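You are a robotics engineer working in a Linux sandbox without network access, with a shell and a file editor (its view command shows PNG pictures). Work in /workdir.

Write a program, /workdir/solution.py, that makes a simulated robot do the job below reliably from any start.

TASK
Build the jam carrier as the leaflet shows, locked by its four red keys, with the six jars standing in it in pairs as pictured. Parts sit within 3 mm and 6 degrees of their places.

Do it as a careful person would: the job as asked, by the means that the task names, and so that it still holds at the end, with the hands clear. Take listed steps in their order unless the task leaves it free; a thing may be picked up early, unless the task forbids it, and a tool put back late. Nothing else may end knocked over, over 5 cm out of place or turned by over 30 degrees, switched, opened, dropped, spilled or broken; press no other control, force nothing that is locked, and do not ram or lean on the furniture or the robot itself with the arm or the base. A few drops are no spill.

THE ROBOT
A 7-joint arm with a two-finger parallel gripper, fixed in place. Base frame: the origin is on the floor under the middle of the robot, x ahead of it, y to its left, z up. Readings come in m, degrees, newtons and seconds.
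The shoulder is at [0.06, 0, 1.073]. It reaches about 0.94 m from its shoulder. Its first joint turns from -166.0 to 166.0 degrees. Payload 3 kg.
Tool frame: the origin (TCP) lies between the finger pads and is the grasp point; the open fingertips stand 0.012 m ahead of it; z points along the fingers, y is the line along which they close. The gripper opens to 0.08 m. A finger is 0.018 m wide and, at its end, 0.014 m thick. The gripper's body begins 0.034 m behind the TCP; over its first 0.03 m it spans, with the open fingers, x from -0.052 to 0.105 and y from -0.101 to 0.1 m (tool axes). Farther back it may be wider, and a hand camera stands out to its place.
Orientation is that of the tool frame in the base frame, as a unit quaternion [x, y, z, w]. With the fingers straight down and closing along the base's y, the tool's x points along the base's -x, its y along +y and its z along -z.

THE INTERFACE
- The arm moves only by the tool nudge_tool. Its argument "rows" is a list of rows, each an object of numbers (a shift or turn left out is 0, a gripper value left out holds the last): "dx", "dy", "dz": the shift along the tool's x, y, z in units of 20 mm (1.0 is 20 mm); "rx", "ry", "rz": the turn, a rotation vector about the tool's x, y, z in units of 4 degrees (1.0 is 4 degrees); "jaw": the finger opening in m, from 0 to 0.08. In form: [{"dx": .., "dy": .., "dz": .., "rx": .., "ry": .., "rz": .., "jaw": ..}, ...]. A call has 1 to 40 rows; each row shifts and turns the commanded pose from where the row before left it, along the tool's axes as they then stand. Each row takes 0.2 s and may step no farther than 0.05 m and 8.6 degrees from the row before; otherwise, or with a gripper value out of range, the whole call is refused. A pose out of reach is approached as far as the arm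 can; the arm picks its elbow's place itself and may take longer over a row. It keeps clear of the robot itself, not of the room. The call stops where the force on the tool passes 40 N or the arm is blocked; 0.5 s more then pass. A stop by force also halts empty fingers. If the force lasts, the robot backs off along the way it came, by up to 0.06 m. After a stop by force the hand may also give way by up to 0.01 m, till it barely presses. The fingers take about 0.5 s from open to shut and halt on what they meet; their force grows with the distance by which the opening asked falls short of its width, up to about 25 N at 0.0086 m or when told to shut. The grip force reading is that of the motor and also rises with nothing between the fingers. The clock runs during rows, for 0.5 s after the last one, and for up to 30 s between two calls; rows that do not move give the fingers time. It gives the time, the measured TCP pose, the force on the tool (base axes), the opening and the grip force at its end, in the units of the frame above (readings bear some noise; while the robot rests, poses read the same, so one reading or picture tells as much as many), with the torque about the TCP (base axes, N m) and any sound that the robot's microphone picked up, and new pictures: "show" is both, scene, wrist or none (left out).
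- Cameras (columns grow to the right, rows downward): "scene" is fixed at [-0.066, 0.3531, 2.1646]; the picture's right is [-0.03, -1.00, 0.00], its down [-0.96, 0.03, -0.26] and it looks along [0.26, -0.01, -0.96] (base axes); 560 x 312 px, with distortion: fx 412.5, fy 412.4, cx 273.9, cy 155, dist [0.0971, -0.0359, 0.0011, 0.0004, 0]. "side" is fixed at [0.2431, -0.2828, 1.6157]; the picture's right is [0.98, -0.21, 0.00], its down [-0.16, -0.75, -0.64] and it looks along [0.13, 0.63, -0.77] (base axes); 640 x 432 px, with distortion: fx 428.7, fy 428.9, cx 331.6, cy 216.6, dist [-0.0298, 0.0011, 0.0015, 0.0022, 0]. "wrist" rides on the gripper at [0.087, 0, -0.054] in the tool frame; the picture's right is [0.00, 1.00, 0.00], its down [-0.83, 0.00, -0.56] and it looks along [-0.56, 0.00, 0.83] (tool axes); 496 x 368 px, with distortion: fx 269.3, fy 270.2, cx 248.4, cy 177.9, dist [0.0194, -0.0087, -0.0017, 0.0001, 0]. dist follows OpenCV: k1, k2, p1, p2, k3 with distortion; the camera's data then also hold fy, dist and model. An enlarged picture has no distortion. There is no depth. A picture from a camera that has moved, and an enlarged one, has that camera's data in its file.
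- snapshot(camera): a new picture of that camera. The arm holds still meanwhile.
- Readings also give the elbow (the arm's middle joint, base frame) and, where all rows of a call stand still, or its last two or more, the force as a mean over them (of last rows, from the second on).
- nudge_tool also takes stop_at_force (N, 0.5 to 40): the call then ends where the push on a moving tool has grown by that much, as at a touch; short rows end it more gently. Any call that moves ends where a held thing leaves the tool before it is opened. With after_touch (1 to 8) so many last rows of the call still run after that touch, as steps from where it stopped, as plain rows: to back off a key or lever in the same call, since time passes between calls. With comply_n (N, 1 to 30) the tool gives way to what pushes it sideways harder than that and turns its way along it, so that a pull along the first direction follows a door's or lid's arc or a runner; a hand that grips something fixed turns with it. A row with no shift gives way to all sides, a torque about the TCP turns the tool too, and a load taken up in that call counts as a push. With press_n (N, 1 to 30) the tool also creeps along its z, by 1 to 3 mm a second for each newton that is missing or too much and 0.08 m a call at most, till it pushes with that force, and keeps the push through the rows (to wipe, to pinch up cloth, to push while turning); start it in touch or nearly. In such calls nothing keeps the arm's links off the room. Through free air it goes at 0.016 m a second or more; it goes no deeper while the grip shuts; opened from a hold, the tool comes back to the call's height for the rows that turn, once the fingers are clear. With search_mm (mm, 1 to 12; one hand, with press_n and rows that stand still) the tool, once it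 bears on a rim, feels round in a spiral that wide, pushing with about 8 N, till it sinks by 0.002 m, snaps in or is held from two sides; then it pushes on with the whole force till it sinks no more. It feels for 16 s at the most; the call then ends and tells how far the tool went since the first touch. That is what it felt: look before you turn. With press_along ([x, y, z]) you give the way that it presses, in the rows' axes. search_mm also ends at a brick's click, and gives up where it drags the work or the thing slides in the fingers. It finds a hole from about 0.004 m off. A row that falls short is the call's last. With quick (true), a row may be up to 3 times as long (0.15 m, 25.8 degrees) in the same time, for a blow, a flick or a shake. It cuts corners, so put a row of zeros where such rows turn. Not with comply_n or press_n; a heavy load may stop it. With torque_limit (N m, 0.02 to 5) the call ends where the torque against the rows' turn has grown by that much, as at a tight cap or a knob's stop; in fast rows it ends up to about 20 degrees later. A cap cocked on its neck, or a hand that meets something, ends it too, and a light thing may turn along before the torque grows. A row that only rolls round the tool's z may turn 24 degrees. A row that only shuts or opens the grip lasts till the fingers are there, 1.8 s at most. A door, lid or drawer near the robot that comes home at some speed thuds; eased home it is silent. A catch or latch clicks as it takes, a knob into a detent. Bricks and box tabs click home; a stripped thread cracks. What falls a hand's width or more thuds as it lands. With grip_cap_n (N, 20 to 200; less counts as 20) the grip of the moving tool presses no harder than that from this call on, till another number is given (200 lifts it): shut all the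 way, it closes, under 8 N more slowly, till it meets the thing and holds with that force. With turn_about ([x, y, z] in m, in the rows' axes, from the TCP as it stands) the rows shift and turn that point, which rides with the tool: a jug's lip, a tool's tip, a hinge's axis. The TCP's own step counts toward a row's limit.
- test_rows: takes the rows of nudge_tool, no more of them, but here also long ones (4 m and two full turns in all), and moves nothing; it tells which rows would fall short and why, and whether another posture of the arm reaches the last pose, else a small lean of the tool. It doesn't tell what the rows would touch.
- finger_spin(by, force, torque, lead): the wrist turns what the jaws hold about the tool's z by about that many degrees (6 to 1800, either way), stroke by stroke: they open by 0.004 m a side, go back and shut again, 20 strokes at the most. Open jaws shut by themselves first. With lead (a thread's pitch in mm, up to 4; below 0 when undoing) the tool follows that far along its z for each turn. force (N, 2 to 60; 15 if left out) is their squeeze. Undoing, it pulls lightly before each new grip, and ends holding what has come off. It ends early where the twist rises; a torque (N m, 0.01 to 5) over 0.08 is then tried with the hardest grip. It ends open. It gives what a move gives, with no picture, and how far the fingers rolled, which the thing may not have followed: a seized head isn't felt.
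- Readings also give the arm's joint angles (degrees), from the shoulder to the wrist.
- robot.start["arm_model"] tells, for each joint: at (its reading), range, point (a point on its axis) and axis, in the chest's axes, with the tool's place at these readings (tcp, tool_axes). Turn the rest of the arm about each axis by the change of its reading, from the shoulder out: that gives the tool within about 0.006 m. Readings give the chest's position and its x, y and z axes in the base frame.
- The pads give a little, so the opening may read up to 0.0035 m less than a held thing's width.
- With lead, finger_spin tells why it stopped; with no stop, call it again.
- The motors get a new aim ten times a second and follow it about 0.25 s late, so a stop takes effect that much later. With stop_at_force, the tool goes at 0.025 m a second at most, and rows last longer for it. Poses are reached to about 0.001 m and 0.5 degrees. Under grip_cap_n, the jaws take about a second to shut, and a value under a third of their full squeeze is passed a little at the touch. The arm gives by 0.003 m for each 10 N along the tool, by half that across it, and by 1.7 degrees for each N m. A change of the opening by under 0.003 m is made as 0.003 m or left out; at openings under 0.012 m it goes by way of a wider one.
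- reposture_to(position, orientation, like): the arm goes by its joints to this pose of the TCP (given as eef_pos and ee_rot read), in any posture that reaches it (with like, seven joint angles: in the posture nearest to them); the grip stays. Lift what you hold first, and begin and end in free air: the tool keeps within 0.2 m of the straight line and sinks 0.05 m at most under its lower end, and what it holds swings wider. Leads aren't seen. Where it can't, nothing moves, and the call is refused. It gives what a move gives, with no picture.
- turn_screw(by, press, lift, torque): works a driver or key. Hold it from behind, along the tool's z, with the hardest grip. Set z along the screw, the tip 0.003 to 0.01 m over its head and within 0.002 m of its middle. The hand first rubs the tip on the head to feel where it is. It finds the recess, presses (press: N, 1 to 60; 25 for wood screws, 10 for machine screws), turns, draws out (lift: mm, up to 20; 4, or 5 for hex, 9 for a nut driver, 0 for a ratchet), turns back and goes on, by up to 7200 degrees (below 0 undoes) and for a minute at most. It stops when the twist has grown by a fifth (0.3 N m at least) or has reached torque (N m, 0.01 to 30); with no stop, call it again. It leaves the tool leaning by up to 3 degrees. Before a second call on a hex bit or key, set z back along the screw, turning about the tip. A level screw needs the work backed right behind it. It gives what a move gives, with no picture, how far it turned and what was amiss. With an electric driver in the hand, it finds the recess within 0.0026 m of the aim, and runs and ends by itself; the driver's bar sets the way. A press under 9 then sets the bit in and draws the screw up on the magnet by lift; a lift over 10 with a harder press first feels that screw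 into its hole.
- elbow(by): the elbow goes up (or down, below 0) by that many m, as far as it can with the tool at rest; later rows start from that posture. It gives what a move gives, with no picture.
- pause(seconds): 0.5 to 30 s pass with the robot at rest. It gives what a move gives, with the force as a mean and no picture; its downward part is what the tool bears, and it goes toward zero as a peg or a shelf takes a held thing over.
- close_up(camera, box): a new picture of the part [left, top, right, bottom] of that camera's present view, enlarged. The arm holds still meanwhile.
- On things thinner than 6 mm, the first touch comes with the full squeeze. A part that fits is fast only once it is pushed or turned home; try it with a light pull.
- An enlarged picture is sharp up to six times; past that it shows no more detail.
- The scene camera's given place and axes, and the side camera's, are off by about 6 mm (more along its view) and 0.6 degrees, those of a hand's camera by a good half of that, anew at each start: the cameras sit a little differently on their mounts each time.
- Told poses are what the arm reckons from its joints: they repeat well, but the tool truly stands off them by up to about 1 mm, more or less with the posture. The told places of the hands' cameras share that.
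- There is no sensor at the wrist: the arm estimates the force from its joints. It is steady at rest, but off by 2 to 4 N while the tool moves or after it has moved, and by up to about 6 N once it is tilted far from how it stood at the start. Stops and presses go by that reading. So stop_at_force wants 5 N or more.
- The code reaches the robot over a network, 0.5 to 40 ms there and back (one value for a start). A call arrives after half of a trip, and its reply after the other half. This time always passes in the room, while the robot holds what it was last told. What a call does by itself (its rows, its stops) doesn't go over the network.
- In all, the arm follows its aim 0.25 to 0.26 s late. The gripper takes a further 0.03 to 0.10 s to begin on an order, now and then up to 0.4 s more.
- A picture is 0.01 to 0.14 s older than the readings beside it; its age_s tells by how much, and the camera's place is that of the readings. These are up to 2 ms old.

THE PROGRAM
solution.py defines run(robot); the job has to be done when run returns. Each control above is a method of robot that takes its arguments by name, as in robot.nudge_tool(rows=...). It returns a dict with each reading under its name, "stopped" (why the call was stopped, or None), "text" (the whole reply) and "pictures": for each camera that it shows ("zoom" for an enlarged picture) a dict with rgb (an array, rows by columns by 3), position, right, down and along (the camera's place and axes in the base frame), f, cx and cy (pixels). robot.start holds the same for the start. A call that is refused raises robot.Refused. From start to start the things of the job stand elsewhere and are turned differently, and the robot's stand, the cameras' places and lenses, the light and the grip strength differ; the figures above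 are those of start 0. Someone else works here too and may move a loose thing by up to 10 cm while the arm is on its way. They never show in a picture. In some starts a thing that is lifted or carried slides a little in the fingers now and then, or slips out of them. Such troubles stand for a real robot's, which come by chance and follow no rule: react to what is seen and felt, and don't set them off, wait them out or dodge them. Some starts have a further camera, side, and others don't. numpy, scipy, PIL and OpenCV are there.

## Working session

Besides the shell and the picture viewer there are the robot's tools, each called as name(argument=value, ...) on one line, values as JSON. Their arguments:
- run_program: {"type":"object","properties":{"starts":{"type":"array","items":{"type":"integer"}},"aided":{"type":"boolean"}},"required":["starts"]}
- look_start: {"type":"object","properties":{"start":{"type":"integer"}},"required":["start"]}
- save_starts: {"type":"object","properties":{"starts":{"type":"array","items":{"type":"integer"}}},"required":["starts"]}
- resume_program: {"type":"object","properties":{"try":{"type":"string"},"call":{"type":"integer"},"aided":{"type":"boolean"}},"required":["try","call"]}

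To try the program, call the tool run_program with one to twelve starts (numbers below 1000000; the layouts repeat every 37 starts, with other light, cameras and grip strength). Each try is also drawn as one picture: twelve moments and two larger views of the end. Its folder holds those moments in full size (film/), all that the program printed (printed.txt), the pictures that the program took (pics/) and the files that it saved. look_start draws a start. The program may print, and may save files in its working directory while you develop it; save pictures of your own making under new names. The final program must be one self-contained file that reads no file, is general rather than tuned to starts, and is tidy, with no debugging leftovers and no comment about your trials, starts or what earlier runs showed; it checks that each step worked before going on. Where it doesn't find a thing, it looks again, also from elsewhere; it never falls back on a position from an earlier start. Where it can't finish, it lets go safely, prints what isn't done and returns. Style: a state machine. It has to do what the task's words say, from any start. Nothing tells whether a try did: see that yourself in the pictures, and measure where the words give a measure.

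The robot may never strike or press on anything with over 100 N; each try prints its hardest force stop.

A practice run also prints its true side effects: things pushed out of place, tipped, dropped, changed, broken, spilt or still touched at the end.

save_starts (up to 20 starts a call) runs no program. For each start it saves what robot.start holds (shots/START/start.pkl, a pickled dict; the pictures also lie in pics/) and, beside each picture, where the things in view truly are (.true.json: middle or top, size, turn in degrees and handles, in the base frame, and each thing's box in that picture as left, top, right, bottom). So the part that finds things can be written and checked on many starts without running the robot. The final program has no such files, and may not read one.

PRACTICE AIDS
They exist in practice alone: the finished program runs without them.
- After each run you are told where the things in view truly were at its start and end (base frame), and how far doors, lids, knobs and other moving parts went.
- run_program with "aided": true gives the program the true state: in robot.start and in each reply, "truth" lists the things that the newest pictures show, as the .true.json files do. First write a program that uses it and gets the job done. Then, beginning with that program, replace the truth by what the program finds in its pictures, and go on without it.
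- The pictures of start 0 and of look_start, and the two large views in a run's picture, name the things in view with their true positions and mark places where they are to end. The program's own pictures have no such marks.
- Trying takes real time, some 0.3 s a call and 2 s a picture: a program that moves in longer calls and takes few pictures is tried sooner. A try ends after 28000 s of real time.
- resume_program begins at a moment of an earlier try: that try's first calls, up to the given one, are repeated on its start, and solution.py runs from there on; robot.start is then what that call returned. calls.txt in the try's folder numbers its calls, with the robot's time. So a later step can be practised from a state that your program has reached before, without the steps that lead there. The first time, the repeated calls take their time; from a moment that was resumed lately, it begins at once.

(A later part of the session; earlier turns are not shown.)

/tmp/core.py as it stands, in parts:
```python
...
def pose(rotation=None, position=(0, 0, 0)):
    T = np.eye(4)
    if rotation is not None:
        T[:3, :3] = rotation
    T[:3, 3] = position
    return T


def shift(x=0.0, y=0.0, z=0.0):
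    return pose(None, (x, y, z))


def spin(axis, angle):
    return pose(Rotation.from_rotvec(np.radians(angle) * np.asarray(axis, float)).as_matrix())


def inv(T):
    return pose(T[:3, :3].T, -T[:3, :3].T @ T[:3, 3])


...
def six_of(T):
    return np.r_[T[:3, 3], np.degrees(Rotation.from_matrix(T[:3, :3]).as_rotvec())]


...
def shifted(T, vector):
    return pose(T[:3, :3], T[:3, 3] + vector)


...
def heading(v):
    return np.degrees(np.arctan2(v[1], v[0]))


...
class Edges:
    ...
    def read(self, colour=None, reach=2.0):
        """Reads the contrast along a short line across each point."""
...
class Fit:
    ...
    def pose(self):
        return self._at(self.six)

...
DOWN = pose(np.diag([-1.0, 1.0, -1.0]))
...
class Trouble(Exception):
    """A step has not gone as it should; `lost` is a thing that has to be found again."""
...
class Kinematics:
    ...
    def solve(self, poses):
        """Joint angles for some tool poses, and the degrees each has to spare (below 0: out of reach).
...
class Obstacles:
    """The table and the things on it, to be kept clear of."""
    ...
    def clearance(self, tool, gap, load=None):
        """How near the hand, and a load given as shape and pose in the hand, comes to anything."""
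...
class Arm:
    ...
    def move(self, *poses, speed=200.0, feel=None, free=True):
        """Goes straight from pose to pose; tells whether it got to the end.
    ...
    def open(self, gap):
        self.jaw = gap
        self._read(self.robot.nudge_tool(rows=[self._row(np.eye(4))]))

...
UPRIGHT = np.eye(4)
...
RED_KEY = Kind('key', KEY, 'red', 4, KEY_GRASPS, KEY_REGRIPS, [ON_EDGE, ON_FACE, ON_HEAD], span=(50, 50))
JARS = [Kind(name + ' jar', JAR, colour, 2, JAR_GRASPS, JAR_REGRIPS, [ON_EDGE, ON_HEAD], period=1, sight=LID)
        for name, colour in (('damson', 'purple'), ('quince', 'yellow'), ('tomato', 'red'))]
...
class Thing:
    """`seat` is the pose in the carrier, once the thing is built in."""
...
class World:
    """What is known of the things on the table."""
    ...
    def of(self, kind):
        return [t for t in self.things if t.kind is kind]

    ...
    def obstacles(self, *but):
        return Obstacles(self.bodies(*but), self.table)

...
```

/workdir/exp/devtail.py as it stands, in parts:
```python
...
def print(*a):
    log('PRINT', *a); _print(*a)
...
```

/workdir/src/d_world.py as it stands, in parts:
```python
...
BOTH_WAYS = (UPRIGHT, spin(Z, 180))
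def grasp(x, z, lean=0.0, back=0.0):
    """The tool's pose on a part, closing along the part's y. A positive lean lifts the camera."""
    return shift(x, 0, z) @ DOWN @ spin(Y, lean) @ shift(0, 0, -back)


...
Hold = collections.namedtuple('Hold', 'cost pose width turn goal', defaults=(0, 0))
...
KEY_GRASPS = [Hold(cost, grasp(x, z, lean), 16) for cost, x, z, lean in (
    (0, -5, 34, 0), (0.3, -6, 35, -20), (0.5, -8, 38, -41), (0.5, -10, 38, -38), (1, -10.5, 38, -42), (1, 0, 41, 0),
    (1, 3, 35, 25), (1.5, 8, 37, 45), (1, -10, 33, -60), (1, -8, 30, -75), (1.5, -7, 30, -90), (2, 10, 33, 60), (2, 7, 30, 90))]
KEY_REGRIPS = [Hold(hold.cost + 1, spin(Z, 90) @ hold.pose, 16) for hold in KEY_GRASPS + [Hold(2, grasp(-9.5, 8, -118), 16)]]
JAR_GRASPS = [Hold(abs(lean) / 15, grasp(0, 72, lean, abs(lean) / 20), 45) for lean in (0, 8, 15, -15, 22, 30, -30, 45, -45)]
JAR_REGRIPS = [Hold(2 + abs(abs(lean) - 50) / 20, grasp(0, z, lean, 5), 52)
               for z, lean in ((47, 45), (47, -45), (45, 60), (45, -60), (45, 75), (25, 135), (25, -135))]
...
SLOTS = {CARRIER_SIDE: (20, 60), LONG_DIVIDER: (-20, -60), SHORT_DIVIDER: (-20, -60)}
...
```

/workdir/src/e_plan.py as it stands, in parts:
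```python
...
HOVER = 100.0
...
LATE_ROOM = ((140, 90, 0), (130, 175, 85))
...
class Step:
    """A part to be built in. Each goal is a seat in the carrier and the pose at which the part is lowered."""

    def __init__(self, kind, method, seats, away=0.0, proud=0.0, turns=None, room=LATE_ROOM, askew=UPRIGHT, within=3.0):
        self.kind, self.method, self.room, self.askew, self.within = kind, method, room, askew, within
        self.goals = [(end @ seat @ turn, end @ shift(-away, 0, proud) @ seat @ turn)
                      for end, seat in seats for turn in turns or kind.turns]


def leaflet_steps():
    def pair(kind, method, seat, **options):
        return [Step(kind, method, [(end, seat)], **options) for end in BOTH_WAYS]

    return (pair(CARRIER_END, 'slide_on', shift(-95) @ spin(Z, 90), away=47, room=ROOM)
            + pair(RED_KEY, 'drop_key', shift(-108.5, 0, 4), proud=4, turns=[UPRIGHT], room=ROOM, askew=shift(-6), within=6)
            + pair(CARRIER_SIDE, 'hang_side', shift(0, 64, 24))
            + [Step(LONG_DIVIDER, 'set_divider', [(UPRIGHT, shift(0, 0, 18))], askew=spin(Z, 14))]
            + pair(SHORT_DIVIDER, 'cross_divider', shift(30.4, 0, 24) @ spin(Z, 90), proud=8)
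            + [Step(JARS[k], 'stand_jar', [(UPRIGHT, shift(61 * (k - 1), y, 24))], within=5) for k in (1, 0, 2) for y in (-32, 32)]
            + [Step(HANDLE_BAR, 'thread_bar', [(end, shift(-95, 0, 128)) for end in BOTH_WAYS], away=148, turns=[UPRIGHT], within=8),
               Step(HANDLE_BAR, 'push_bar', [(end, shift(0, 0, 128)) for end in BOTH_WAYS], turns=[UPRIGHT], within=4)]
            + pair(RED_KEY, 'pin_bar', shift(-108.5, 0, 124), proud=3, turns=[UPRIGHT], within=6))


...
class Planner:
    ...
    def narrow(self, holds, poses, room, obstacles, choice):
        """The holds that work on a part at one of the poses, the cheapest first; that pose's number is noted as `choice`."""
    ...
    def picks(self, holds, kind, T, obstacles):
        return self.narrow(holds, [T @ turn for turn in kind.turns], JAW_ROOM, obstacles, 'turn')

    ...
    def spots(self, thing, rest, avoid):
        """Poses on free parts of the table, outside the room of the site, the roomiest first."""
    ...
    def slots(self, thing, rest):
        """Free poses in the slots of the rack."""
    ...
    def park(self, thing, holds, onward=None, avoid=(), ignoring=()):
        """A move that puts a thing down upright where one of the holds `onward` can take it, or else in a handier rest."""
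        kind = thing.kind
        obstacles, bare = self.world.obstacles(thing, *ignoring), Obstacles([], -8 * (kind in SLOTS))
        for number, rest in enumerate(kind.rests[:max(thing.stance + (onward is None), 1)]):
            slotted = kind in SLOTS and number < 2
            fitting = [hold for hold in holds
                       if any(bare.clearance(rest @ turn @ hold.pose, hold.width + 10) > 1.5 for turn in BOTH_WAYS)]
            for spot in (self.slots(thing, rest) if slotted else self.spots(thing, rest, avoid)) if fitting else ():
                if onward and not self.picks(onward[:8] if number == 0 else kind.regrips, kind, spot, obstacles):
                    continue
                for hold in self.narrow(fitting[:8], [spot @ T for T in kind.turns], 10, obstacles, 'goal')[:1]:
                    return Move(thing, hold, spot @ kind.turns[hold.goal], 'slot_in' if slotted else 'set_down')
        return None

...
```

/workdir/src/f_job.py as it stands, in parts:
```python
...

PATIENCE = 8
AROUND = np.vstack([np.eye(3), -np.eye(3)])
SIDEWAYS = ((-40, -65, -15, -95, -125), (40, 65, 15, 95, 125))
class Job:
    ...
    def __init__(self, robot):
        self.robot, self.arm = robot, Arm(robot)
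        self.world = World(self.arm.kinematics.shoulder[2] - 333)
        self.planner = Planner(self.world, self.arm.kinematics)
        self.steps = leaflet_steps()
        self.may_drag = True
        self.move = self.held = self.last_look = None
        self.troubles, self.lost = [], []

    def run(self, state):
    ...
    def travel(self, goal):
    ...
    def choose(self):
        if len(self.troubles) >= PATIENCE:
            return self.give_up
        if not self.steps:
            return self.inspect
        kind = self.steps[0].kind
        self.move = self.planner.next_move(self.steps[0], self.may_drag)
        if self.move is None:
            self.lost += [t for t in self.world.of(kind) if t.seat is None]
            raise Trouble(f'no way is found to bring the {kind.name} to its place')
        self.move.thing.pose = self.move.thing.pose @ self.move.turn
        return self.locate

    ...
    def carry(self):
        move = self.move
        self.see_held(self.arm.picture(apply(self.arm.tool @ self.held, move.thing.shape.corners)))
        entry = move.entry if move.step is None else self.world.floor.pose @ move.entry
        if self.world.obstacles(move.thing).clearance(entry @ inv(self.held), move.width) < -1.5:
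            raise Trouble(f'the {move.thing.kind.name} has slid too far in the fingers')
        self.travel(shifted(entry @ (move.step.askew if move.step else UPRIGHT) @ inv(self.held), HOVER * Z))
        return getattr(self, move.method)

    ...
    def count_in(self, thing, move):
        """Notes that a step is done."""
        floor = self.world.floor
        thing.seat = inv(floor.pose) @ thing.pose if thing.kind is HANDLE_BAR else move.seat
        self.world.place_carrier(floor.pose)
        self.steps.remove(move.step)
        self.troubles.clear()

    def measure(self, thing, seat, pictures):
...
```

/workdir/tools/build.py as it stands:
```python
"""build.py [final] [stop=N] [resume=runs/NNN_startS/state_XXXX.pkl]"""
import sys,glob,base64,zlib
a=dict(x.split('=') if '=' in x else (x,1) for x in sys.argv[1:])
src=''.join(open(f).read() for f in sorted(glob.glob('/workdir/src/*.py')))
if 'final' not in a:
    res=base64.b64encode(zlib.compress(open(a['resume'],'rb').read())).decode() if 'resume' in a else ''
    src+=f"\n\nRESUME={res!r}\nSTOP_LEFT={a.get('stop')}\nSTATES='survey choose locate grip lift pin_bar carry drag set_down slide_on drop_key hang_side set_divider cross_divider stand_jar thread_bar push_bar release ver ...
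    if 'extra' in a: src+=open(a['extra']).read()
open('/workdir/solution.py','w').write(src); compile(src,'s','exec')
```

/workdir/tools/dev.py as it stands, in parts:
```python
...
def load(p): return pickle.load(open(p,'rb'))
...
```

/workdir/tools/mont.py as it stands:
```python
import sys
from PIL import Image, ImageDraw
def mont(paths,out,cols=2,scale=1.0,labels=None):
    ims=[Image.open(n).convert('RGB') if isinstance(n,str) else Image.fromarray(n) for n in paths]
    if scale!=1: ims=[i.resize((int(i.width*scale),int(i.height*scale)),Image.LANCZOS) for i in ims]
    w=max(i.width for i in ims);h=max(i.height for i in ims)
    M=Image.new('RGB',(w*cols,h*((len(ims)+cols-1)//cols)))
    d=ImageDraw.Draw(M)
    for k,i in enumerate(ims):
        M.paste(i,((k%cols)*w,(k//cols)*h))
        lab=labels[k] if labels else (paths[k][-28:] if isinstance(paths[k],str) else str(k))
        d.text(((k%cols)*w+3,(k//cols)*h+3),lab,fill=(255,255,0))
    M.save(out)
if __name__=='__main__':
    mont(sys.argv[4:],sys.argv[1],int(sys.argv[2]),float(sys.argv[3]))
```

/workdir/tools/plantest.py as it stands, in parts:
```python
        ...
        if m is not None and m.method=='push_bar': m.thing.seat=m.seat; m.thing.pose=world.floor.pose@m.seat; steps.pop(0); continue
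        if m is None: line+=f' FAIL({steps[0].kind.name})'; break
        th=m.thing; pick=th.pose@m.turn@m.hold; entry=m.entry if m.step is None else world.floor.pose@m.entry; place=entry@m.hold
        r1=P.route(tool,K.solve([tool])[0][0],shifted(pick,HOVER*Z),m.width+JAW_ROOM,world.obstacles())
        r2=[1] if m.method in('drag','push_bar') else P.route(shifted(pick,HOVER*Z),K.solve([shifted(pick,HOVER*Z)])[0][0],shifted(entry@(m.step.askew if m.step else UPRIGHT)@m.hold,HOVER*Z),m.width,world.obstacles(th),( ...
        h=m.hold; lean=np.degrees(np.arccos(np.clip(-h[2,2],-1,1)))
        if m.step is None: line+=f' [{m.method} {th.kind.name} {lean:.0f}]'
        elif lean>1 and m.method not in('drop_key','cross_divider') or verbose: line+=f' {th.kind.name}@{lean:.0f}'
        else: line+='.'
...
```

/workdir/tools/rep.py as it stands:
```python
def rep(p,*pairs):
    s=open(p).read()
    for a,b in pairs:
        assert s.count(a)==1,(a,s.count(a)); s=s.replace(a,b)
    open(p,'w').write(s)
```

```bash
cd /workdir && python - <<'E'
import sys; sys.path.insert(0,'tools')
from rep import rep
rep('src/e_plan.py',("room=LATE_ROOM, askew=UPRIGHT, within=3.0):\n        self.kind, self.method, self.room, self.askew, self.within = kind, method, room, askew, within",
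"room=LATE_ROOM, askew=(UPRIGHT,), within=3.0):\n        self.kind, self.method, self.room, self.askew, self.within = kind, method, room, askew, within"),
("askew=shift(-6), within=6)","askew=[shift(-6)], within=6)"),("askew=spin(Z, 14))]","askew=[spin(Z, 14), spin(Z, -14)])]"),
('''    """A part to be built in. Each goal is a seat in the carrier and the pose at which the part is lowered."""''',
'''    """A part to be built in. Each goal is a seat in the carrier and the pose at which the part is lowered.

    `askew` are ways to hold it off that pose while it is brought there; `within` is how near its seat it must be seen.
    """'''))
rep('src/f_job.py',("""        self.travel(shifted(entry @ (move.step.askew if move.step else UPRIGHT) @ inv(self.held), HOVER * Z))
""","""        hovers = [shifted(entry @ askew @ inv(self.held), HOVER * Z) for askew in (move.step.askew if move.step else [UPRIGHT])]
        self.travel(hovers[self.arm.kinematics.solve(hovers)[1].argmax()])
"""))
s=open('tools/plantest.py').read()
s=s.replace("entry@(m.step.askew if m.step else UPRIGHT)@m.hold","entry@ask@m.hold").replace("        r1=P.route","        A=m.step.askew if m.step else [UPRIGHT]; ask=A[K.solve([shifted(entry@a@m.hold,HOVER*Z) for a in A])[1].argmax()]\n        r1=P.route")
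open('tools/plantest.py','w').write(s)
E
cat > /tmp/dbg.py <<'E'
import sys; sys.argv=['x','[4]']
src=open('/workdir/tools/plantest.py').read()
src=src.replace("        if m is None: line","""        if m is None:
            step=steps[0]; kind=step.kind; loose=[t for t in world.of(kind) if t.seat is None]
            arr=P.narrow(kind.grasps,[world.floor.pose@e for _,e in step.goals],4,world.obstacles(*loose),'goal')
            print(len(arr),[t.middle for t in loose],world.floor.pose[:3,3]); 
            for t in loose: print(len(P.picks(arr,kind,t.pose,world.obstacles())),len(P.picks(kind.grasps+kind.regrips,kind,t.pose,world.obstacles())))
            import pickle; pickle.dump([(t.kind.name,t.pose) for t in world.things],open('/tmp/w4.pkl','wb')); extra+=[(t.shape,t.pose) for t in loose]
        if m is None: line""")
exec(src)
E
OMP_NUM_THREADS=1 python /tmp/dbg.py
```

```text
5 [array([514.83,  71.93, 758.44])] [480.1  439.99 740.  ]
0 0
4:  [set_down damson jar 0] [set_down quince jar 0] [set_down bar 18] [drag floor 0]... [set_down key 0]....... quince jar@8 damson jar@8 damson jar@8 tomato jar@8 tomato jar@15 bar@18. FAIL(key) t 50
```

```bash
cd /workdir && cat > /tmp/d2.py <<'E'
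import sys; sys.path.insert(0,'/workdir/tools')
from dev import *
W=load('/tmp/w4.pkl'); kinds={v.name:v for v in list(vars(core).values())+JARS if isinstance(v,Kind)}
w=World(740)
for n,T in W: w.things.append(Thing(kinds[n],T))
for t in w.things:
    if np.linalg.norm(t.middle-(514.83,71.93,758))<200: print(t.kind.name,t.middle,t.pose[2,:3],heading(t.pose[:3,0]))
key=min(w.of(RED_KEY),key=lambda t:np.linalg.norm(t.middle-(514.83,71.93,758)))
print(key.stance)
K=Kinematics(load('/workdir/shots/4/start.pkl')); ob=w.obstacles()
for h in RED_KEY.grasps+RED_KEY.regrips:
    print(h.pose[:3,3],six_of(inv(DOWN)@pose(h.pose[:3,:3]))[3:],[ (round(ob.clearance(key.pose@T@h.pose,30),1),round(K.solve([key.pose@T@h.pose])[1][0])) for T in RED_KEY.turns])
E
OMP_NUM_THREADS=1 python /tmp/d2.py
```

```text
key block [561.16 138.09 751.73] [ 0. -0.  1.] 137.614168318513
key [514.83  71.93 758.44] [ 0.  0. -1.] 99.17159188032414
3
[-5.  0. 34.] [0. 0. 0.] [(np.float64(-236.7), -4), (np.float64(-236.7), -4)]
[-6.  0. 35.] [  0. -20.   0.] [(np.float64(-238.7), -1), (np.float64(-238.6), -1)]
[-8.  0. 38.] [  0. -41.   0.] [(np.float64(-211.5), 10), (np.float64(-211.2), 10)]
[-10.   0.  38.] [  0. -38.   0.] [(np.float64(-217.6), 8), (np.float64(-217.4), 8)]
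[-10.5   0.   38. ] [  0. -42.   0.] [(np.float64(-209.3), 10), (np.float64(-209.1), 10)]
[ 0.  0. 41.] [0. 0. 0.] [(np.float64(-243.7), -10), (np.float64(-243.7), -10)]
[ 3.  0. 35.] [ 0. 25.  0.] [(np.float64(-234.2), 2), (np.float64(-234.3), 2)]
[ 8.  0. 37.] [ 0. 45.  0.] [(np.float64(-201.1), 12), (np.float64(-201.3), 12)]
[-10.   0.  33.] [  0. -60.   0.] [(np.float64(-154.8), 23), (np.float64(-154.5), 23)]
[-8.  0. 30.] [  0. -75.   0.] [(np.float64(-98.5), 33), (np.float64(-98.1), 33)]
[-7.  0. 30.] [  0. -90.   0.] [(np.float64(-44.7), 43), (np.float64(-44.6), 43)]
[10.  0. 33.] [ 0. 60.  0.] [(np.float64(-154.5), 15), (np.float64(-154.8), 23)]
[ 7.  0. 30.] [ 0. 90.  0.] [(np.float64(-103.2), 15), (np.float64(-103.3), 43)]
[-0. -5. 34.] [  0.   0. -90.] [(np.float64(-236.8), -4), (np.float64(-236.7), -11)]
[-0. -6. 35.] [-15.69 -15.69 -89.  ] [(np.float64(-238.7), -99), (np.float64(-238.4), -99)]
[-0. -8. 38.] [-32.08 -32.08 -85.79] [(np.float64(-211.7), -93), (np.float64(-210.8), -99)]
[ -0. -10.  38.] [-29.75 -29.75 -86.39] [(np.float64(-217.8), -6), (np.float64(-217.0), -99)]
[ -0.  -10.5  38. ] [-32.85 -32.85 -85.58] [(np.float64(-209.5), -93), (np.float64(-208.6), -99)]
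[ 0.  0. 41.] [  0.   0. -90.] [(np.float64(-243.7), -10), (np.float64(-243.7), -10)]
[ 0.  3. 35.] [ 19.61  19.61 -88.44] [(np.float64(-233.9), -99), (np.float64(-234.3), -101)]
[ 0.  8. 37.] [ 35.18  35.18 -84.92] [(np.float64(-200.7), -99), (np.float64(-201.6), -91)]
[ -0. -10.  33.] [-46.72 -46.72 -80.93] [(np.float64(-155.2), -82), (np.float64(-154.0), -99)]
[-0. -8. 30.] [-58.11 -58.11 -75.73] [(np.float64(-98.9), -74), (np.float64(-97.5), -99)]
[-0. -7. 30.] [-69.28 -69.28 -69.28] [(np.float64(-44.9), -69), (np.float64(-44.4), 10)]
[ 0. 10. 33.] [ 46.72  46.72 -80.93] [(np.float64(-154.0), -99), (np.float64(-155.2), -82)]
[ 0.  7. 30.] [ 69.28  69.28 -69.28] [(np.float64(-103.0), 10), (np.float64(-103.4), -69)]
[-0.  -9.5  8. ] [-89.35 -89.35 -53.68] [(np.float64(4.4), -47), (np.float64(-11.8), 45)]
```

```bash
cd /workdir && python - <<'E'
import sys; sys.path.insert(0,'tools')
from rep import rep
rep('src/d_world.py',("""KEY_REGRIPS = [Hold(hold.cost + 1, spin(Z, 90) @ hold.pose, 16) for hold in KEY_GRASPS + [Hold(2, grasp(-9.5, 8, -118), 16)]]
""","""KEY_REGRIPS = [Hold(hold.cost + 1, spin(Z, 90) @ hold.pose, 16) for hold in KEY_GRASPS + [
    Hold(cost, grasp(x, z, lean), 16) for cost, x, z, lean in ((2, -9.5, 8, -118), (3, 9.5, 7, 143), (2, 0, 8, 180))]]
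"""))
rep('src/e_plan.py',("""        \"\"\"A move that puts a thing down upright where one of the holds `onward` can take it, or else in a handier rest.\"\"\"
        kind = thing.kind
        obstacles, bare = self.world.obstacles(thing, *ignoring), Obstacles([], -8 * (kind in SLOTS))
        for number, rest in enumerate(kind.rests[:max(thing.stance + (onward is None), 1)]):
            slotted = kind in SLOTS and number < 2
            fitting = [hold for hold in holds
                       if any(bare.clearance(rest @ turn @ hold.pose, hold.width + 10) > 1.5 for turn in BOTH_WAYS)]
            for spot in (self.slots(thing, rest) if slotted else self.spots(thing, rest, avoid)) if fitting else ():
                if onward and not self.picks(onward[:8] if number == 0 else kind.regrips, kind, spot, obstacles):
                    continue
""","""        \"\"\"A move that puts a thing down in the handiest rest that one of the holds allows.

        With `onward`, it goes where one of those holds can take it or, if it is not yet upright, where it can be turned further.
        \"\"\"
        def suiting(rests, choice):
            return [hold for hold in choice if any(bare.clearance(rest @ turn @ hold.pose, hold.width + 10) > 1.5
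                                                   for rest in rests for turn in BOTH_WAYS)]

        kind = thing.kind
        obstacles, bare = self.world.obstacles(thing, *ignoring), Obstacles([], -8 * (kind in SLOTS))
        for number, rest in enumerate(kind.rests[:thing.stance + 1]):
            slotted, fitting = kind in SLOTS and number < 2, suiting([rest], holds)
            following = suiting(kind.rests[:number], suiting([rest], kind.regrips)) if number else (onward or [])[:8]
            for spot in (self.slots(thing, rest) if slotted else self.spots(thing, rest, avoid)) if fitting else ():
                if onward and not self.picks(following, kind, spot, obstacles):
                    continue
"""))
rep('src/f_job.py',("""        if len(self.troubles) >= PATIENCE:
            return self.give_up
        if not self.steps:""","""        self.tries += 1
        if self.tries > MOST_TRIES:
            self.troubles.append(Trouble('moving things about leads nowhere'))
        if len(self.troubles) >= PATIENCE:
            return self.give_up
        if not self.steps:"""),
("PATIENCE = 8\n","PATIENCE, MOST_TRIES = 8, 20\n"),
("        self.troubles, self.lost = [], []\n","        self.troubles, self.lost, self.tries = [], [], 0\n"),
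("""        self.steps.remove(move.step)
        self.troubles.clear()
""","""        self.steps.remove(move.step)
        self.troubles, self.tries = [], 0
"""))
E
python tools/build.py && (OMP_NUM_THREADS=1 python tools/plantest.py "[4,8,1,2,3,5]" & OMP_NUM_THREADS=1 python tools/plantest.py "[6,11,13,16,17,19]"; wait)
```

```text
6:  [drag floor 0].......... quince jar@8 damson jar@8 damson jar@8 tomato jar@8 tomato jar@8 bar@18 key@38. t 24
11:  [drag floor 0]. end@10........ quince jar@8 damson jar@8 damson jar@8 tomato jar@8 tomato jar@8 bar@18 key@42 [set_down key 38]. t 25
4:  [set_down damson jar 0] [set_down quince jar 0] [set_down bar 18] [drag floor 0]... [set_down key 0]....... quince jar@8 damson jar@8 damson jar@8 tomato jar@8 tomato jar@15 bar@18. [set_down key 180] [set_down key 118] [set_down key 60]. t 50
8:  [set_down bar 18] [drag floor 0].......... quince jar@8 damson jar@8 damson jar@8 tomato jar@8 tomato jar@22... t 26
13:  [set_down damson jar 0] [set_down quince jar 0] [drag floor 0]. end@10 [set_down key 0]. [set_down key 0]....... quince jar@8 damson jar@8 damson jar@8 tomato jar@8 tomato jar@15 bar@18 key@38 key@42 t 32
16:  [set_down quince jar 0] [drag floor 0] end@10 end@20. [set_down key 0]....... quince jar@8 damson jar@8 damson jar@15 tomato jar@8 tomato jar@8 bar@18. key@42 t 29
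1:  [set_down damson jar 0] [set_down quince jar 0] [drag floor 0].. [set_down key 20]. [set_down key 0]....... quince jar@8 damson jar@8 [set_down damson jar 45] damson jar@8 tomato jar@8 tomato jar@8 bar@18 key@42. t 35
17:  [set_down quince jar 0] [drag floor 0] end@30 [set_down end 50]......... quince jar@8 damson jar@8 damson jar@8 tomato jar@8 tomato jar@8 bar@18.. t 30
2:  [set_down damson jar 0] [set_down quince jar 0] [drag floor 0]... [set_down key 0]....... quince jar@8 damson jar@8 damson jar@8 tomato jar@8 tomato jar@8 bar@18 key@38 [set_down key 38]. t 34
19:  [set_down quince jar 0] [drag floor 0]. end@45........ quince jar@8 damson jar@8 damson jar@8 tomato jar@8 tomato jar@8 bar@18.. t 24
3:  [set_down quince jar 0] [drag floor 0].......... quince jar@8 damson jar@8 damson jar@8 tomato jar@8 tomato jar@22 bar@18.. t 22
5:  [set_down damson jar 0] [drag floor 0]. end@10........ quince jar@8 damson jar@8 damson jar@8 tomato jar@8 tomato jar@8 bar@18. key@38 t 27
```

```bash
cd /workdir && python - <<'E'
import sys; sys.path.insert(0,'tools')
from rep import rep
rep('src/f_job.py',("""        if len(self.troubles) >= PATIENCE:
            return self.give_up
        if not self.steps:""","""        if len(self.troubles) >= PATIENCE or self.tries > MOST_TRIES:
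            return self.give_up
        if not self.steps:"""))
E
python tools/build.py && python -c "import runpy; runpy.run_path('solution.py')" && python -m pyflakes solution.py 2>/dev/null | head; cat tools/brief.sh; ls runs | tail -5; free -m; df -h /workdir | tail -1
```

```text
#!/bin/bash
# brief.sh RUNDIR : troubles, results, stops
grep -E "TROUBLE|RESULT|STOP|REFUSED|SOUND|PRINT|expect|== choose" $1/log.txt | sed 's/ q \[.*//; s/the commanded pose.*//; s/the force on the tool/F/' | cut -c1-${2:-150}
018_start3
018_start5
018_start7
018_start8
018_start9
               total        used        free      shared  buff/cache   available
Mem:            3984         352        3527          13         326        3632
Swap:              0           0           0
/dev/vda        252G  2.7G   79G   4% /
```

run_program(starts=[4,17,6,1,9,12,0])

```text
start 4: the program ran to its end; ended at 1479 s after 1093 calls; force stops 2, the hardest at 60 N; side effects: none; picture: runs/019_start4/film.png
truly, at the start (base frame, m): carrier floor middle [0.534, 0.508, 0.752], turned 133.0 degrees; carrier end middle [0.354, 0.66, 0.827], turned -45.0 degrees; carrier side middle [0.198, 0.614, 0.771], turned -50.0 degrees; short divider middle [0.092, 0.616, 0.766], turned -50.0 degrees; carrier end middle [0.39, 0.695, 0.827], turned -45.0 degrees; carrier side middle [0.229, 0.64, 0.771], turned -50.0 degrees; short divider middle [0.183, 0.508, 0.766], turned -50.0 degrees; long divider middle [0.168, 0.588, 0.769], turned -50.0 degrees; handle bar middle [0.409, 0.352, 0.748], turned -174.0 degrees; wooden key middle [0.467, 0.245, 0.759], turned -59.0 degrees; wooden key middle [0.51, 0.111, 0.759], turned 58.0 degrees; wooden key middle [0.514, 0.072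, 0.759], turned -83.0 degrees; wooden key middle [0.687, 0.106, 0.759], turned -137.0 degrees; damson jam jar middle [0.723, 0.219, 0.777], turned -94.0 degrees; damson jam jar middle [0.574, 0.279, 0.777], turned -133.0 degrees; quince jam jar middle [0.696, 0.019, 0.777], turned -35.0 degrees
truly, at the end (base frame, m): carrier floor middle [0.515, 0.416, 0.752], turned 155.0 degrees; carrier end middle [0.6, 0.378, 0.82], turned -115.0 degrees; carrier side middle [0.488, 0.358, 0.787], turned -25.0 degrees; short divider middle [0.542, 0.404, 0.782], turned 63.0 degrees; carrier end middle [0.429, 0.455, 0.82], turned 65.0 degrees; carrier side middle [0.541, 0.475, 0.787], turned -25.0 degrees; short divider middle [0.487, 0.43, 0.782], turned -115.0 degrees; long divider middle [0.514, 0.417, 0.779], turned 155.0 degrees; handle bar middle [0.508, 0.42, 0.876], turned 156.0 degrees; wooden key middle [0.416, 0.462, 0.763], turned -25.0 degrees; wooden key middle [0.614, 0.371, 0.763], turned -25.0 degrees; wooden key middle [0.514, 0.072, 0.759], turned -83.0 degrees; wooden key middle [0.723, 0.316, 0.759], turned -180.0 degrees; damson jam jar middle [0.583, 0.42, 0.801], turned 68.0 degrees; damson jam jar middle [0.556, 0.362, 0.801], turned 61.0 degrees; quince jam jar middle [0.501, 0.387, 0.801], turned -173.0 degrees
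Stopped because the key does not go in. Not done: key, key
steps left 2 troubles 21

start 17: the program ran to its end; ended at 426 s after 281 calls; force stops 0; side effects: none; picture: runs/019_start17/film.png
truly, at the start (base frame, m): carrier floor middle [0.413, 0.491, 0.752], turned 49.0 degrees; carrier end middle [0.277, 0.791, 0.827], turned -34.0 degrees; carrier side middle [0.16, 0.634, 0.771], turned -48.0 degrees; short divider middle [0.053, 0.633, 0.766], turned -48.0 degrees; carrier end middle [0.305, 0.832, 0.827], turned -34.0 degrees; carrier side middle [0.19, 0.661, 0.771], turned -48.0 degrees; short divider middle [0.149, 0.528, 0.766], turned -48.0 degrees; long divider middle [0.131, 0.607, 0.769], turned -48.0 degrees; handle bar middle [0.277, 0.34, 0.748], turned -43.0 degrees; wooden key middle [0.625, 0.284, 0.759], turned -21.0 degrees; wooden key middle [0.55, 0.216, 0.759], turned 22.0 degrees; wooden key middle [0.453, 0.157, 0.759], turned 133.0 degrees; wooden key middle [0.658, 0.062, 0.759], turned 31.0 degrees; damson jam jar middle [0.687, 0.329, 0.777], turned -141.0 degrees; damson jam jar middle [0.487, 0.32, 0.777], turned 125.0 degrees; quince jam jar middle [0.678, 0.132, 0.777], turned -132.0 degrees
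truly, at the end (base frame, m): carrier floor middle [0.504, 0.539, 0.752], turned -31.0 degrees; carrier end middle [0.421, 0.588, 0.819], turned -121.0 degrees; carrier side middle [0.16, 0.634, 0.771], turned -48.0 degrees; short divider middle [0.053, 0.633, 0.766], turned -48.0 degrees; carrier end middle [0.305, 0.835, 0.827], turned -32.0 degrees; carrier side middle [0.19, 0.661, 0.771], turned -48.0 degrees; short divider middle [0.149, 0.528, 0.766], turned -48.0 degrees; long divider middle [0.131, 0.607, 0.769], turned -48.0 degrees; handle bar middle [0.277, 0.34, 0.748], turned -43.0 degrees; wooden key middle [0.625, 0.284, 0.759], turned -21.0 degrees; wooden key middle [0.55, 0.216, 0.759], turned 22.0 degrees; wooden key middle [0.453, 0.157, 0.759], turned 133.0 degrees; wooden key middle [0.658, 0.062, 0.759], turned 31.0 degrees; damson jam jar middle [0.687, 0.329, 0.777], turned -141.0 degrees; damson jam jar middle [0.487, 0.32, 0.777], turned 125.0 degrees; quince jam jar middle [0.678, 0.132, 0.777], turned -132.0 degrees
Stopped because the fingers have not got the end. Not done: end, key, key, side, side, long divider, short divider, short divider, quince jar, quince jar, damson jar, damson jar, tomato jar, tomato jar, bar, bar, key, key
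steps left 18 troubles 8

start 6: the program ran to its end; ended at 988 s after 750 calls; force stops 0; side effects: none; picture: runs/019_start6/film.png
truly, at the start (base frame, m): carrier floor middle [0.304, 0.483, 0.752], turned -42.0 degrees; carrier end middle [0.174, 0.718, 0.827], turned -27.0 degrees; carrier side middle [0.02, 0.598, 0.771], turned -49.0 degrees; short divider middle [-0.087, 0.6, 0.766], turned -49.0 degrees; carrier end middle [0.197, 0.763, 0.827], turned -27.0 degrees; carrier side middle [0.05, 0.624, 0.771], turned -49.0 degrees; short divider middle [0.006, 0.492, 0.766], turned -49.0 degrees; long divider middle [-0.01, 0.572, 0.769], turned -49.0 degrees; handle bar middle [0.216, 0.359, 0.748], turned 115.0 degrees; wooden key middle [0.397, 0.246, 0.762], turned -53.0 degrees; wooden key middle [0.485, 0.224, 0.759], turned 30.0 degrees; wooden key middle [0.448, 0.132, 0.763], turned -53.0 degrees; wooden key middle [0.642, 0.105, 0.759], turned 80.0 degrees; damson jam jar middle [0.72, 0.401, 0.777], turned -89.0 degrees; damson jam jar middle [0.494, 0.338, 0.777], turned 84.0 degrees; quince jam jar middle [0.673, 0.28, 0.777], turned 116.0 degrees
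truly, at the end (base frame, m): carrier floor middle [0.361, 0.536, 0.752], turned -32.0 degrees; carrier end middle [0.442, 0.485, 0.82], turned 58.0 degrees; carrier side middle [0.327, 0.482, 0.787], turned -32.0 degrees; short divider middle [0.387, 0.52, 0.782], turned -122.0 degrees; carrier end middle [0.281, 0.586, 0.82], turned -122.0 degrees; carrier side middle [0.395, 0.59, 0.787], turned -32.0 degrees; short divider middle [0.335, 0.552, 0.782], turned -122.0 degrees; long divider middle [0.361, 0.536, 0.779], turned 148.0 degrees; handle bar middle [0.361, 0.536, 0.876], turned 148.0 degrees; wooden key middle [0.269, 0.593, 0.883], turned -34.0 degrees; wooden key middle [0.453, 0.478, 0.883], turned 147.0 degrees; wooden key middle [0.268, 0.594, 0.763], turned 148.0 degrees; wooden key middle [0.453, 0.478, 0.763], turned 148.0 degrees; damson jam jar middle [0.398, 0.477, 0.801], turned -12.0 degrees; damson jam jar middle [0.43, 0.529, 0.801], turned -157.0 degrees; quince jam jar middle [0.342, 0.508, 0.801], turned -15.0 degrees
steps left 0 troubles 6

start 1: the program ran to its end; ended at 930 s after 699 calls; force stops 0; side effects: none; picture: runs/019_start1/film.png
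truly, at the start (base frame, m): carrier floor middle [0.364, 0.428, 0.752], turned -38.0 degrees; carrier end middle [0.329, 0.677, 0.827], turned -42.0 degrees; carrier side middle [0.13, 0.69, 0.771], turned -46.0 degrees; short divider middle [0.023, 0.685, 0.766], turned -46.0 degrees; carrier end middle [0.362, 0.715, 0.827], turned -42.0 degrees; carrier side middle [0.159, 0.717, 0.771], turned -46.0 degrees; short divider middle [0.122, 0.583, 0.766], turned -46.0 degrees; long divider middle [0.102, 0.662, 0.769], turned -46.0 degrees; handle bar middle [0.653, 0.524, 0.748], turned -51.0 degrees; wooden key middle [0.504, 0.215, 0.763], turned -50.0 degrees; wooden key middle [0.614, 0.234, 0.759], turned -150.0 degrees; wooden key middle [0.569, 0.139, 0.763], turned -50.0 degrees; wooden key middle [0.602, 0.101, 0.763], turned -50.0 degrees; damson jam jar middle [0.843, 0.406, 0.777], turned 149.0 degrees; damson jam jar middle [0.562, 0.478, 0.777], turned -145.0 degrees; quince jam jar middle [0.762, 0.252, 0.777], turned -162.0 degrees
truly, at the end (base frame, m): carrier floor middle [0.443, 0.414, 0.752], turned -37.0 degrees; carrier end middle [0.519, 0.357, 0.82], turned -127.0 degrees; carrier side middle [0.404, 0.363, 0.787], turned -37.0 degrees; short divider middle [0.468, 0.397, 0.782], turned 53.0 degrees; carrier end middle [0.367, 0.472, 0.82], turned -127.0 degrees; carrier side middle [0.481, 0.465, 0.787], turned 143.0 degrees; short divider middle [0.418, 0.434, 0.782], turned 53.0 degrees; long divider middle [0.443, 0.415, 0.779], turned -37.0 degrees; handle bar middle [0.442, 0.415, 0.876], turned -37.0 degrees; wooden key middle [0.356, 0.48, 0.763], turned -37.0 degrees; wooden key middle [0.53, 0.349, 0.763], turned 143.0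 degrees; wooden key middle [0.529, 0.35, 0.883], turned -37.0 degrees; wooden key middle [0.356, 0.48, 0.883], turned 145.0 degrees; damson jam jar middle [0.474, 0.353, 0.801], turned 94.0 degrees; damson jam jar middle [0.511, 0.403, 0.801], turned -109.0 degrees; quince jam jar middle [0.421, 0.389, 0.801], turned 28.0 degrees
steps left 0 troubles 0

start 9: the program ran to its end; ended at 825 s after 639 calls; force stops 0; side effects: none; picture: runs/019_start9/film.png
truly, at the start (base frame, m): carrier floor middle [0.446, 0.519, 0.752], turned 107.0 degrees; carrier end middle [0.239, 0.775, 0.827], turned -56.0 degrees; carrier side middle [0.125, 0.67, 0.771], turned -54.0 degrees; short divider middle [0.018, 0.681, 0.766], turned -54.0 degrees; carrier end middle [0.281, 0.802, 0.827], turned -56.0 degrees; carrier side middle [0.157, 0.694, 0.771], turned -54.0 degrees; short divider middle [0.101, 0.566, 0.766], turned -54.0 degrees; long divider middle [0.092, 0.647, 0.769], turned -54.0 degrees; handle bar middle [0.265, 0.346, 0.748], turned -45.0 degrees; wooden key middle [0.401, 0.243, 0.759], turned -108.0 degrees; wooden key middle [0.495, 0.191, 0.763], turned -47.0 degrees; wooden key middle [0.571, 0.181, 0.759], turned -36.0 degrees; wooden key middle [0.614, 0.048, 0.759], turned -32.0 degrees; damson jam jar middle [0.786, 0.376, 0.777], turned -46.0 degrees; damson jam jar middle [0.558, 0.292, 0.777], turned 52.0 degrees; quince jam jar middle [0.681, 0.181, 0.777], turned -54.0 degrees
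truly, at the end (base frame, m): carrier floor middle [0.5, 0.501, 0.752], turned 157.0 degrees; carrier end middle [0.586, 0.464, 0.82], turned -113.0 degrees; carrier side middle [0.474, 0.442, 0.787], turned -23.0 degrees; short divider middle [0.527, 0.489, 0.782], turned -113.0 degrees; carrier end middle [0.411, 0.538, 0.819], turned -113.0 degrees; carrier side middle [0.524, 0.56, 0.787], turned 157.0 degrees; short divider middle [0.471, 0.513, 0.782], turned 67.0 degrees; long divider middle [0.5, 0.501, 0.779], turned -23.0 degrees; handle bar middle [0.496, 0.502, 0.876], turned 157.0 degrees; wooden key middle [0.6, 0.458, 0.763], turned 157.0 degrees; wooden key middle [0.597, 0.459, 0.883], turned -23.0 degrees; wooden key middle [0.396, 0.544, 0.882], turned 156.0 degrees; wooden key middle [0.399, 0.544, 0.763], turned 157.0 degrees; damson jam jar middle [0.545, 0.448, 0.801], turned -54.0 degrees; damson jam jar middle [0.569, 0.508, 0.801], turned -165.0 degrees; quince jam jar middle [0.512, 0.531, 0.801], turned 136.0 degrees
steps left 0 troubles 1

start 12: the program ran to its end; ended at 1017 s after 767 calls; force stops 0; side effects: none; picture: runs/019_start12/film.png
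truly, at the start (base frame, m): carrier floor middle [0.422, 0.559, 0.752], turned 147.0 degrees; carrier end middle [0.265, 0.756, 0.827], turned -38.0 degrees; carrier side middle [0.152, 0.701, 0.771], turned -45.0 degrees; short divider middle [0.045, 0.695, 0.766], turned -45.0 degrees; carrier end middle [0.295, 0.796, 0.827], turned -38.0 degrees; carrier side middle [0.18, 0.729, 0.771], turned -45.0 degrees; short divider middle [0.145, 0.594, 0.766], turned -45.0 degrees; long divider middle [0.124, 0.673, 0.769], turned -45.0 degrees; handle bar middle [0.325, 0.452, 0.748], turned -37.0 degrees; wooden key middle [0.482, 0.33, 0.759], turned 143.0 degrees; wooden key middle [0.628, 0.221, 0.759], turned -35.0 degrees; wooden key middle [0.518, 0.167, 0.759], turned -172.0 degrees; wooden key middle [0.595, 0.09, 0.759], turned 114.0 degrees; damson jam jar middle [0.76, 0.386, 0.777], turned -149.0 degrees; damson jam jar middle [0.598, 0.341, 0.777], turned 5.0 degrees; quince jam jar middle [0.739, 0.132, 0.777], turned -19.0 degrees
truly, at the end (base frame, m): carrier floor middle [0.51, 0.553, 0.752], turned 136.0 degrees; carrier end middle [0.577, 0.488, 0.82], turned 46.0 degrees; carrier side middle [0.465, 0.507, 0.787], turned -44.0 degrees; short divider middle [0.531, 0.532, 0.782], turned -136.0 degrees; carrier end middle [0.442, 0.619, 0.819], turned -134.0 degrees; carrier side middle [0.555, 0.599, 0.787], turned -44.0 degrees; short divider middle [0.487, 0.574, 0.782], turned -134.0 degrees; long divider middle [0.509, 0.554, 0.779], turned -44.0 degrees; handle bar middle [0.725, 0.34, 0.75], turned 0.0 degrees; wooden key middle [0.432, 0.629, 0.763], turned -44.0 degrees; wooden key middle [0.628, 0.221, 0.759], turned -35.0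 degrees; wooden key middle [0.518, 0.167, 0.759], turned -172.0 degrees; wooden key middle [0.588, 0.477, 0.763], turned 136.0 degrees; damson jam jar middle [0.531, 0.488, 0.801], turned 144.0 degrees; damson jam jar middle [0.575, 0.534, 0.801], turned 28.0 degrees; quince jam jar middle [0.488, 0.53, 0.801], turned 38.0 degrees
Stopped because the bar does not go in. Not done: bar, bar, key, key
steps left 4 troubles 9

start 0: the program ran to its end; ended at 950 s after 713 calls; force stops 1, the hardest at 40 N; side effects: none; picture: runs/019_start0/film.png
truly, at the start (base frame, m): carrier floor middle [0.348, 0.467, 0.752], turned -45.0 degrees; carrier end middle [0.205, 0.699, 0.827], turned -68.0 degrees; carrier side middle [0.082, 0.605, 0.771], turned -45.0 degrees; short divider middle [-0.025, 0.598, 0.766], turned -45.0 degrees; carrier end middle [0.251, 0.718, 0.827], turned -68.0 degrees; carrier side middle [0.11, 0.633, 0.771], turned -45.0 degrees; short divider middle [0.076, 0.498, 0.766], turned -45.0 degrees; long divider middle [0.054, 0.576, 0.769], turned -45.0 degrees; handle bar middle [0.263, 0.347, 0.748], turned 132.0 degrees; wooden key middle [0.444, 0.314, 0.759], turned -170.0 degrees; wooden key middle [0.481, 0.146, 0.763], turned -45.0 degrees; wooden key middle [0.397, 0.152, 0.759], turned 159.0 degrees; wooden key middle [0.488, 0.064, 0.759], turned 104.0 degrees; damson jam jar middle [0.735, 0.398, 0.777], turned 13.0 degrees; damson jam jar middle [0.511, 0.256, 0.777], turned -85.0 degrees; quince jam jar middle [0.638, 0.046, 0.777], turned -9.0 degrees
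truly, at the end (base frame, m): carrier floor middle [0.5, 0.46, 0.752], turned -26.0 degrees; carrier end middle [0.585, 0.419, 0.82], turned 64.0 degrees; carrier side middle [0.472, 0.403, 0.787], turned -26.0 degrees; short divider middle [0.527, 0.447, 0.782], turned 64.0 degrees; carrier end middle [0.414, 0.502, 0.819], turned -116.0 degrees; carrier side middle [0.528, 0.518, 0.787], turned 154.0 degrees; short divider middle [0.472, 0.473, 0.782], turned 64.0 degrees; long divider middle [0.5, 0.46, 0.779], turned -26.0 degrees; handle bar middle [0.499, 0.46, 0.876], turned -25.0 degrees; wooden key middle [0.402, 0.508, 0.763], turned -26.0 degrees; wooden key middle [0.401, 0.507, 0.882], turned 155.0 degrees; wooden key middle [0.598, 0.414, 0.883], turned -26.0 degrees; wooden key middle [0.599, 0.412, 0.763], turned 154.0 degrees; damson jam jar middle [0.542, 0.405, 0.801], turned 83.0 degrees; damson jam jar middle [0.57, 0.461, 0.801], turned -65.0 degrees; quince jam jar middle [0.515, 0.489, 0.801], turned 157.0 degrees
steps left 0 troubles 2
```

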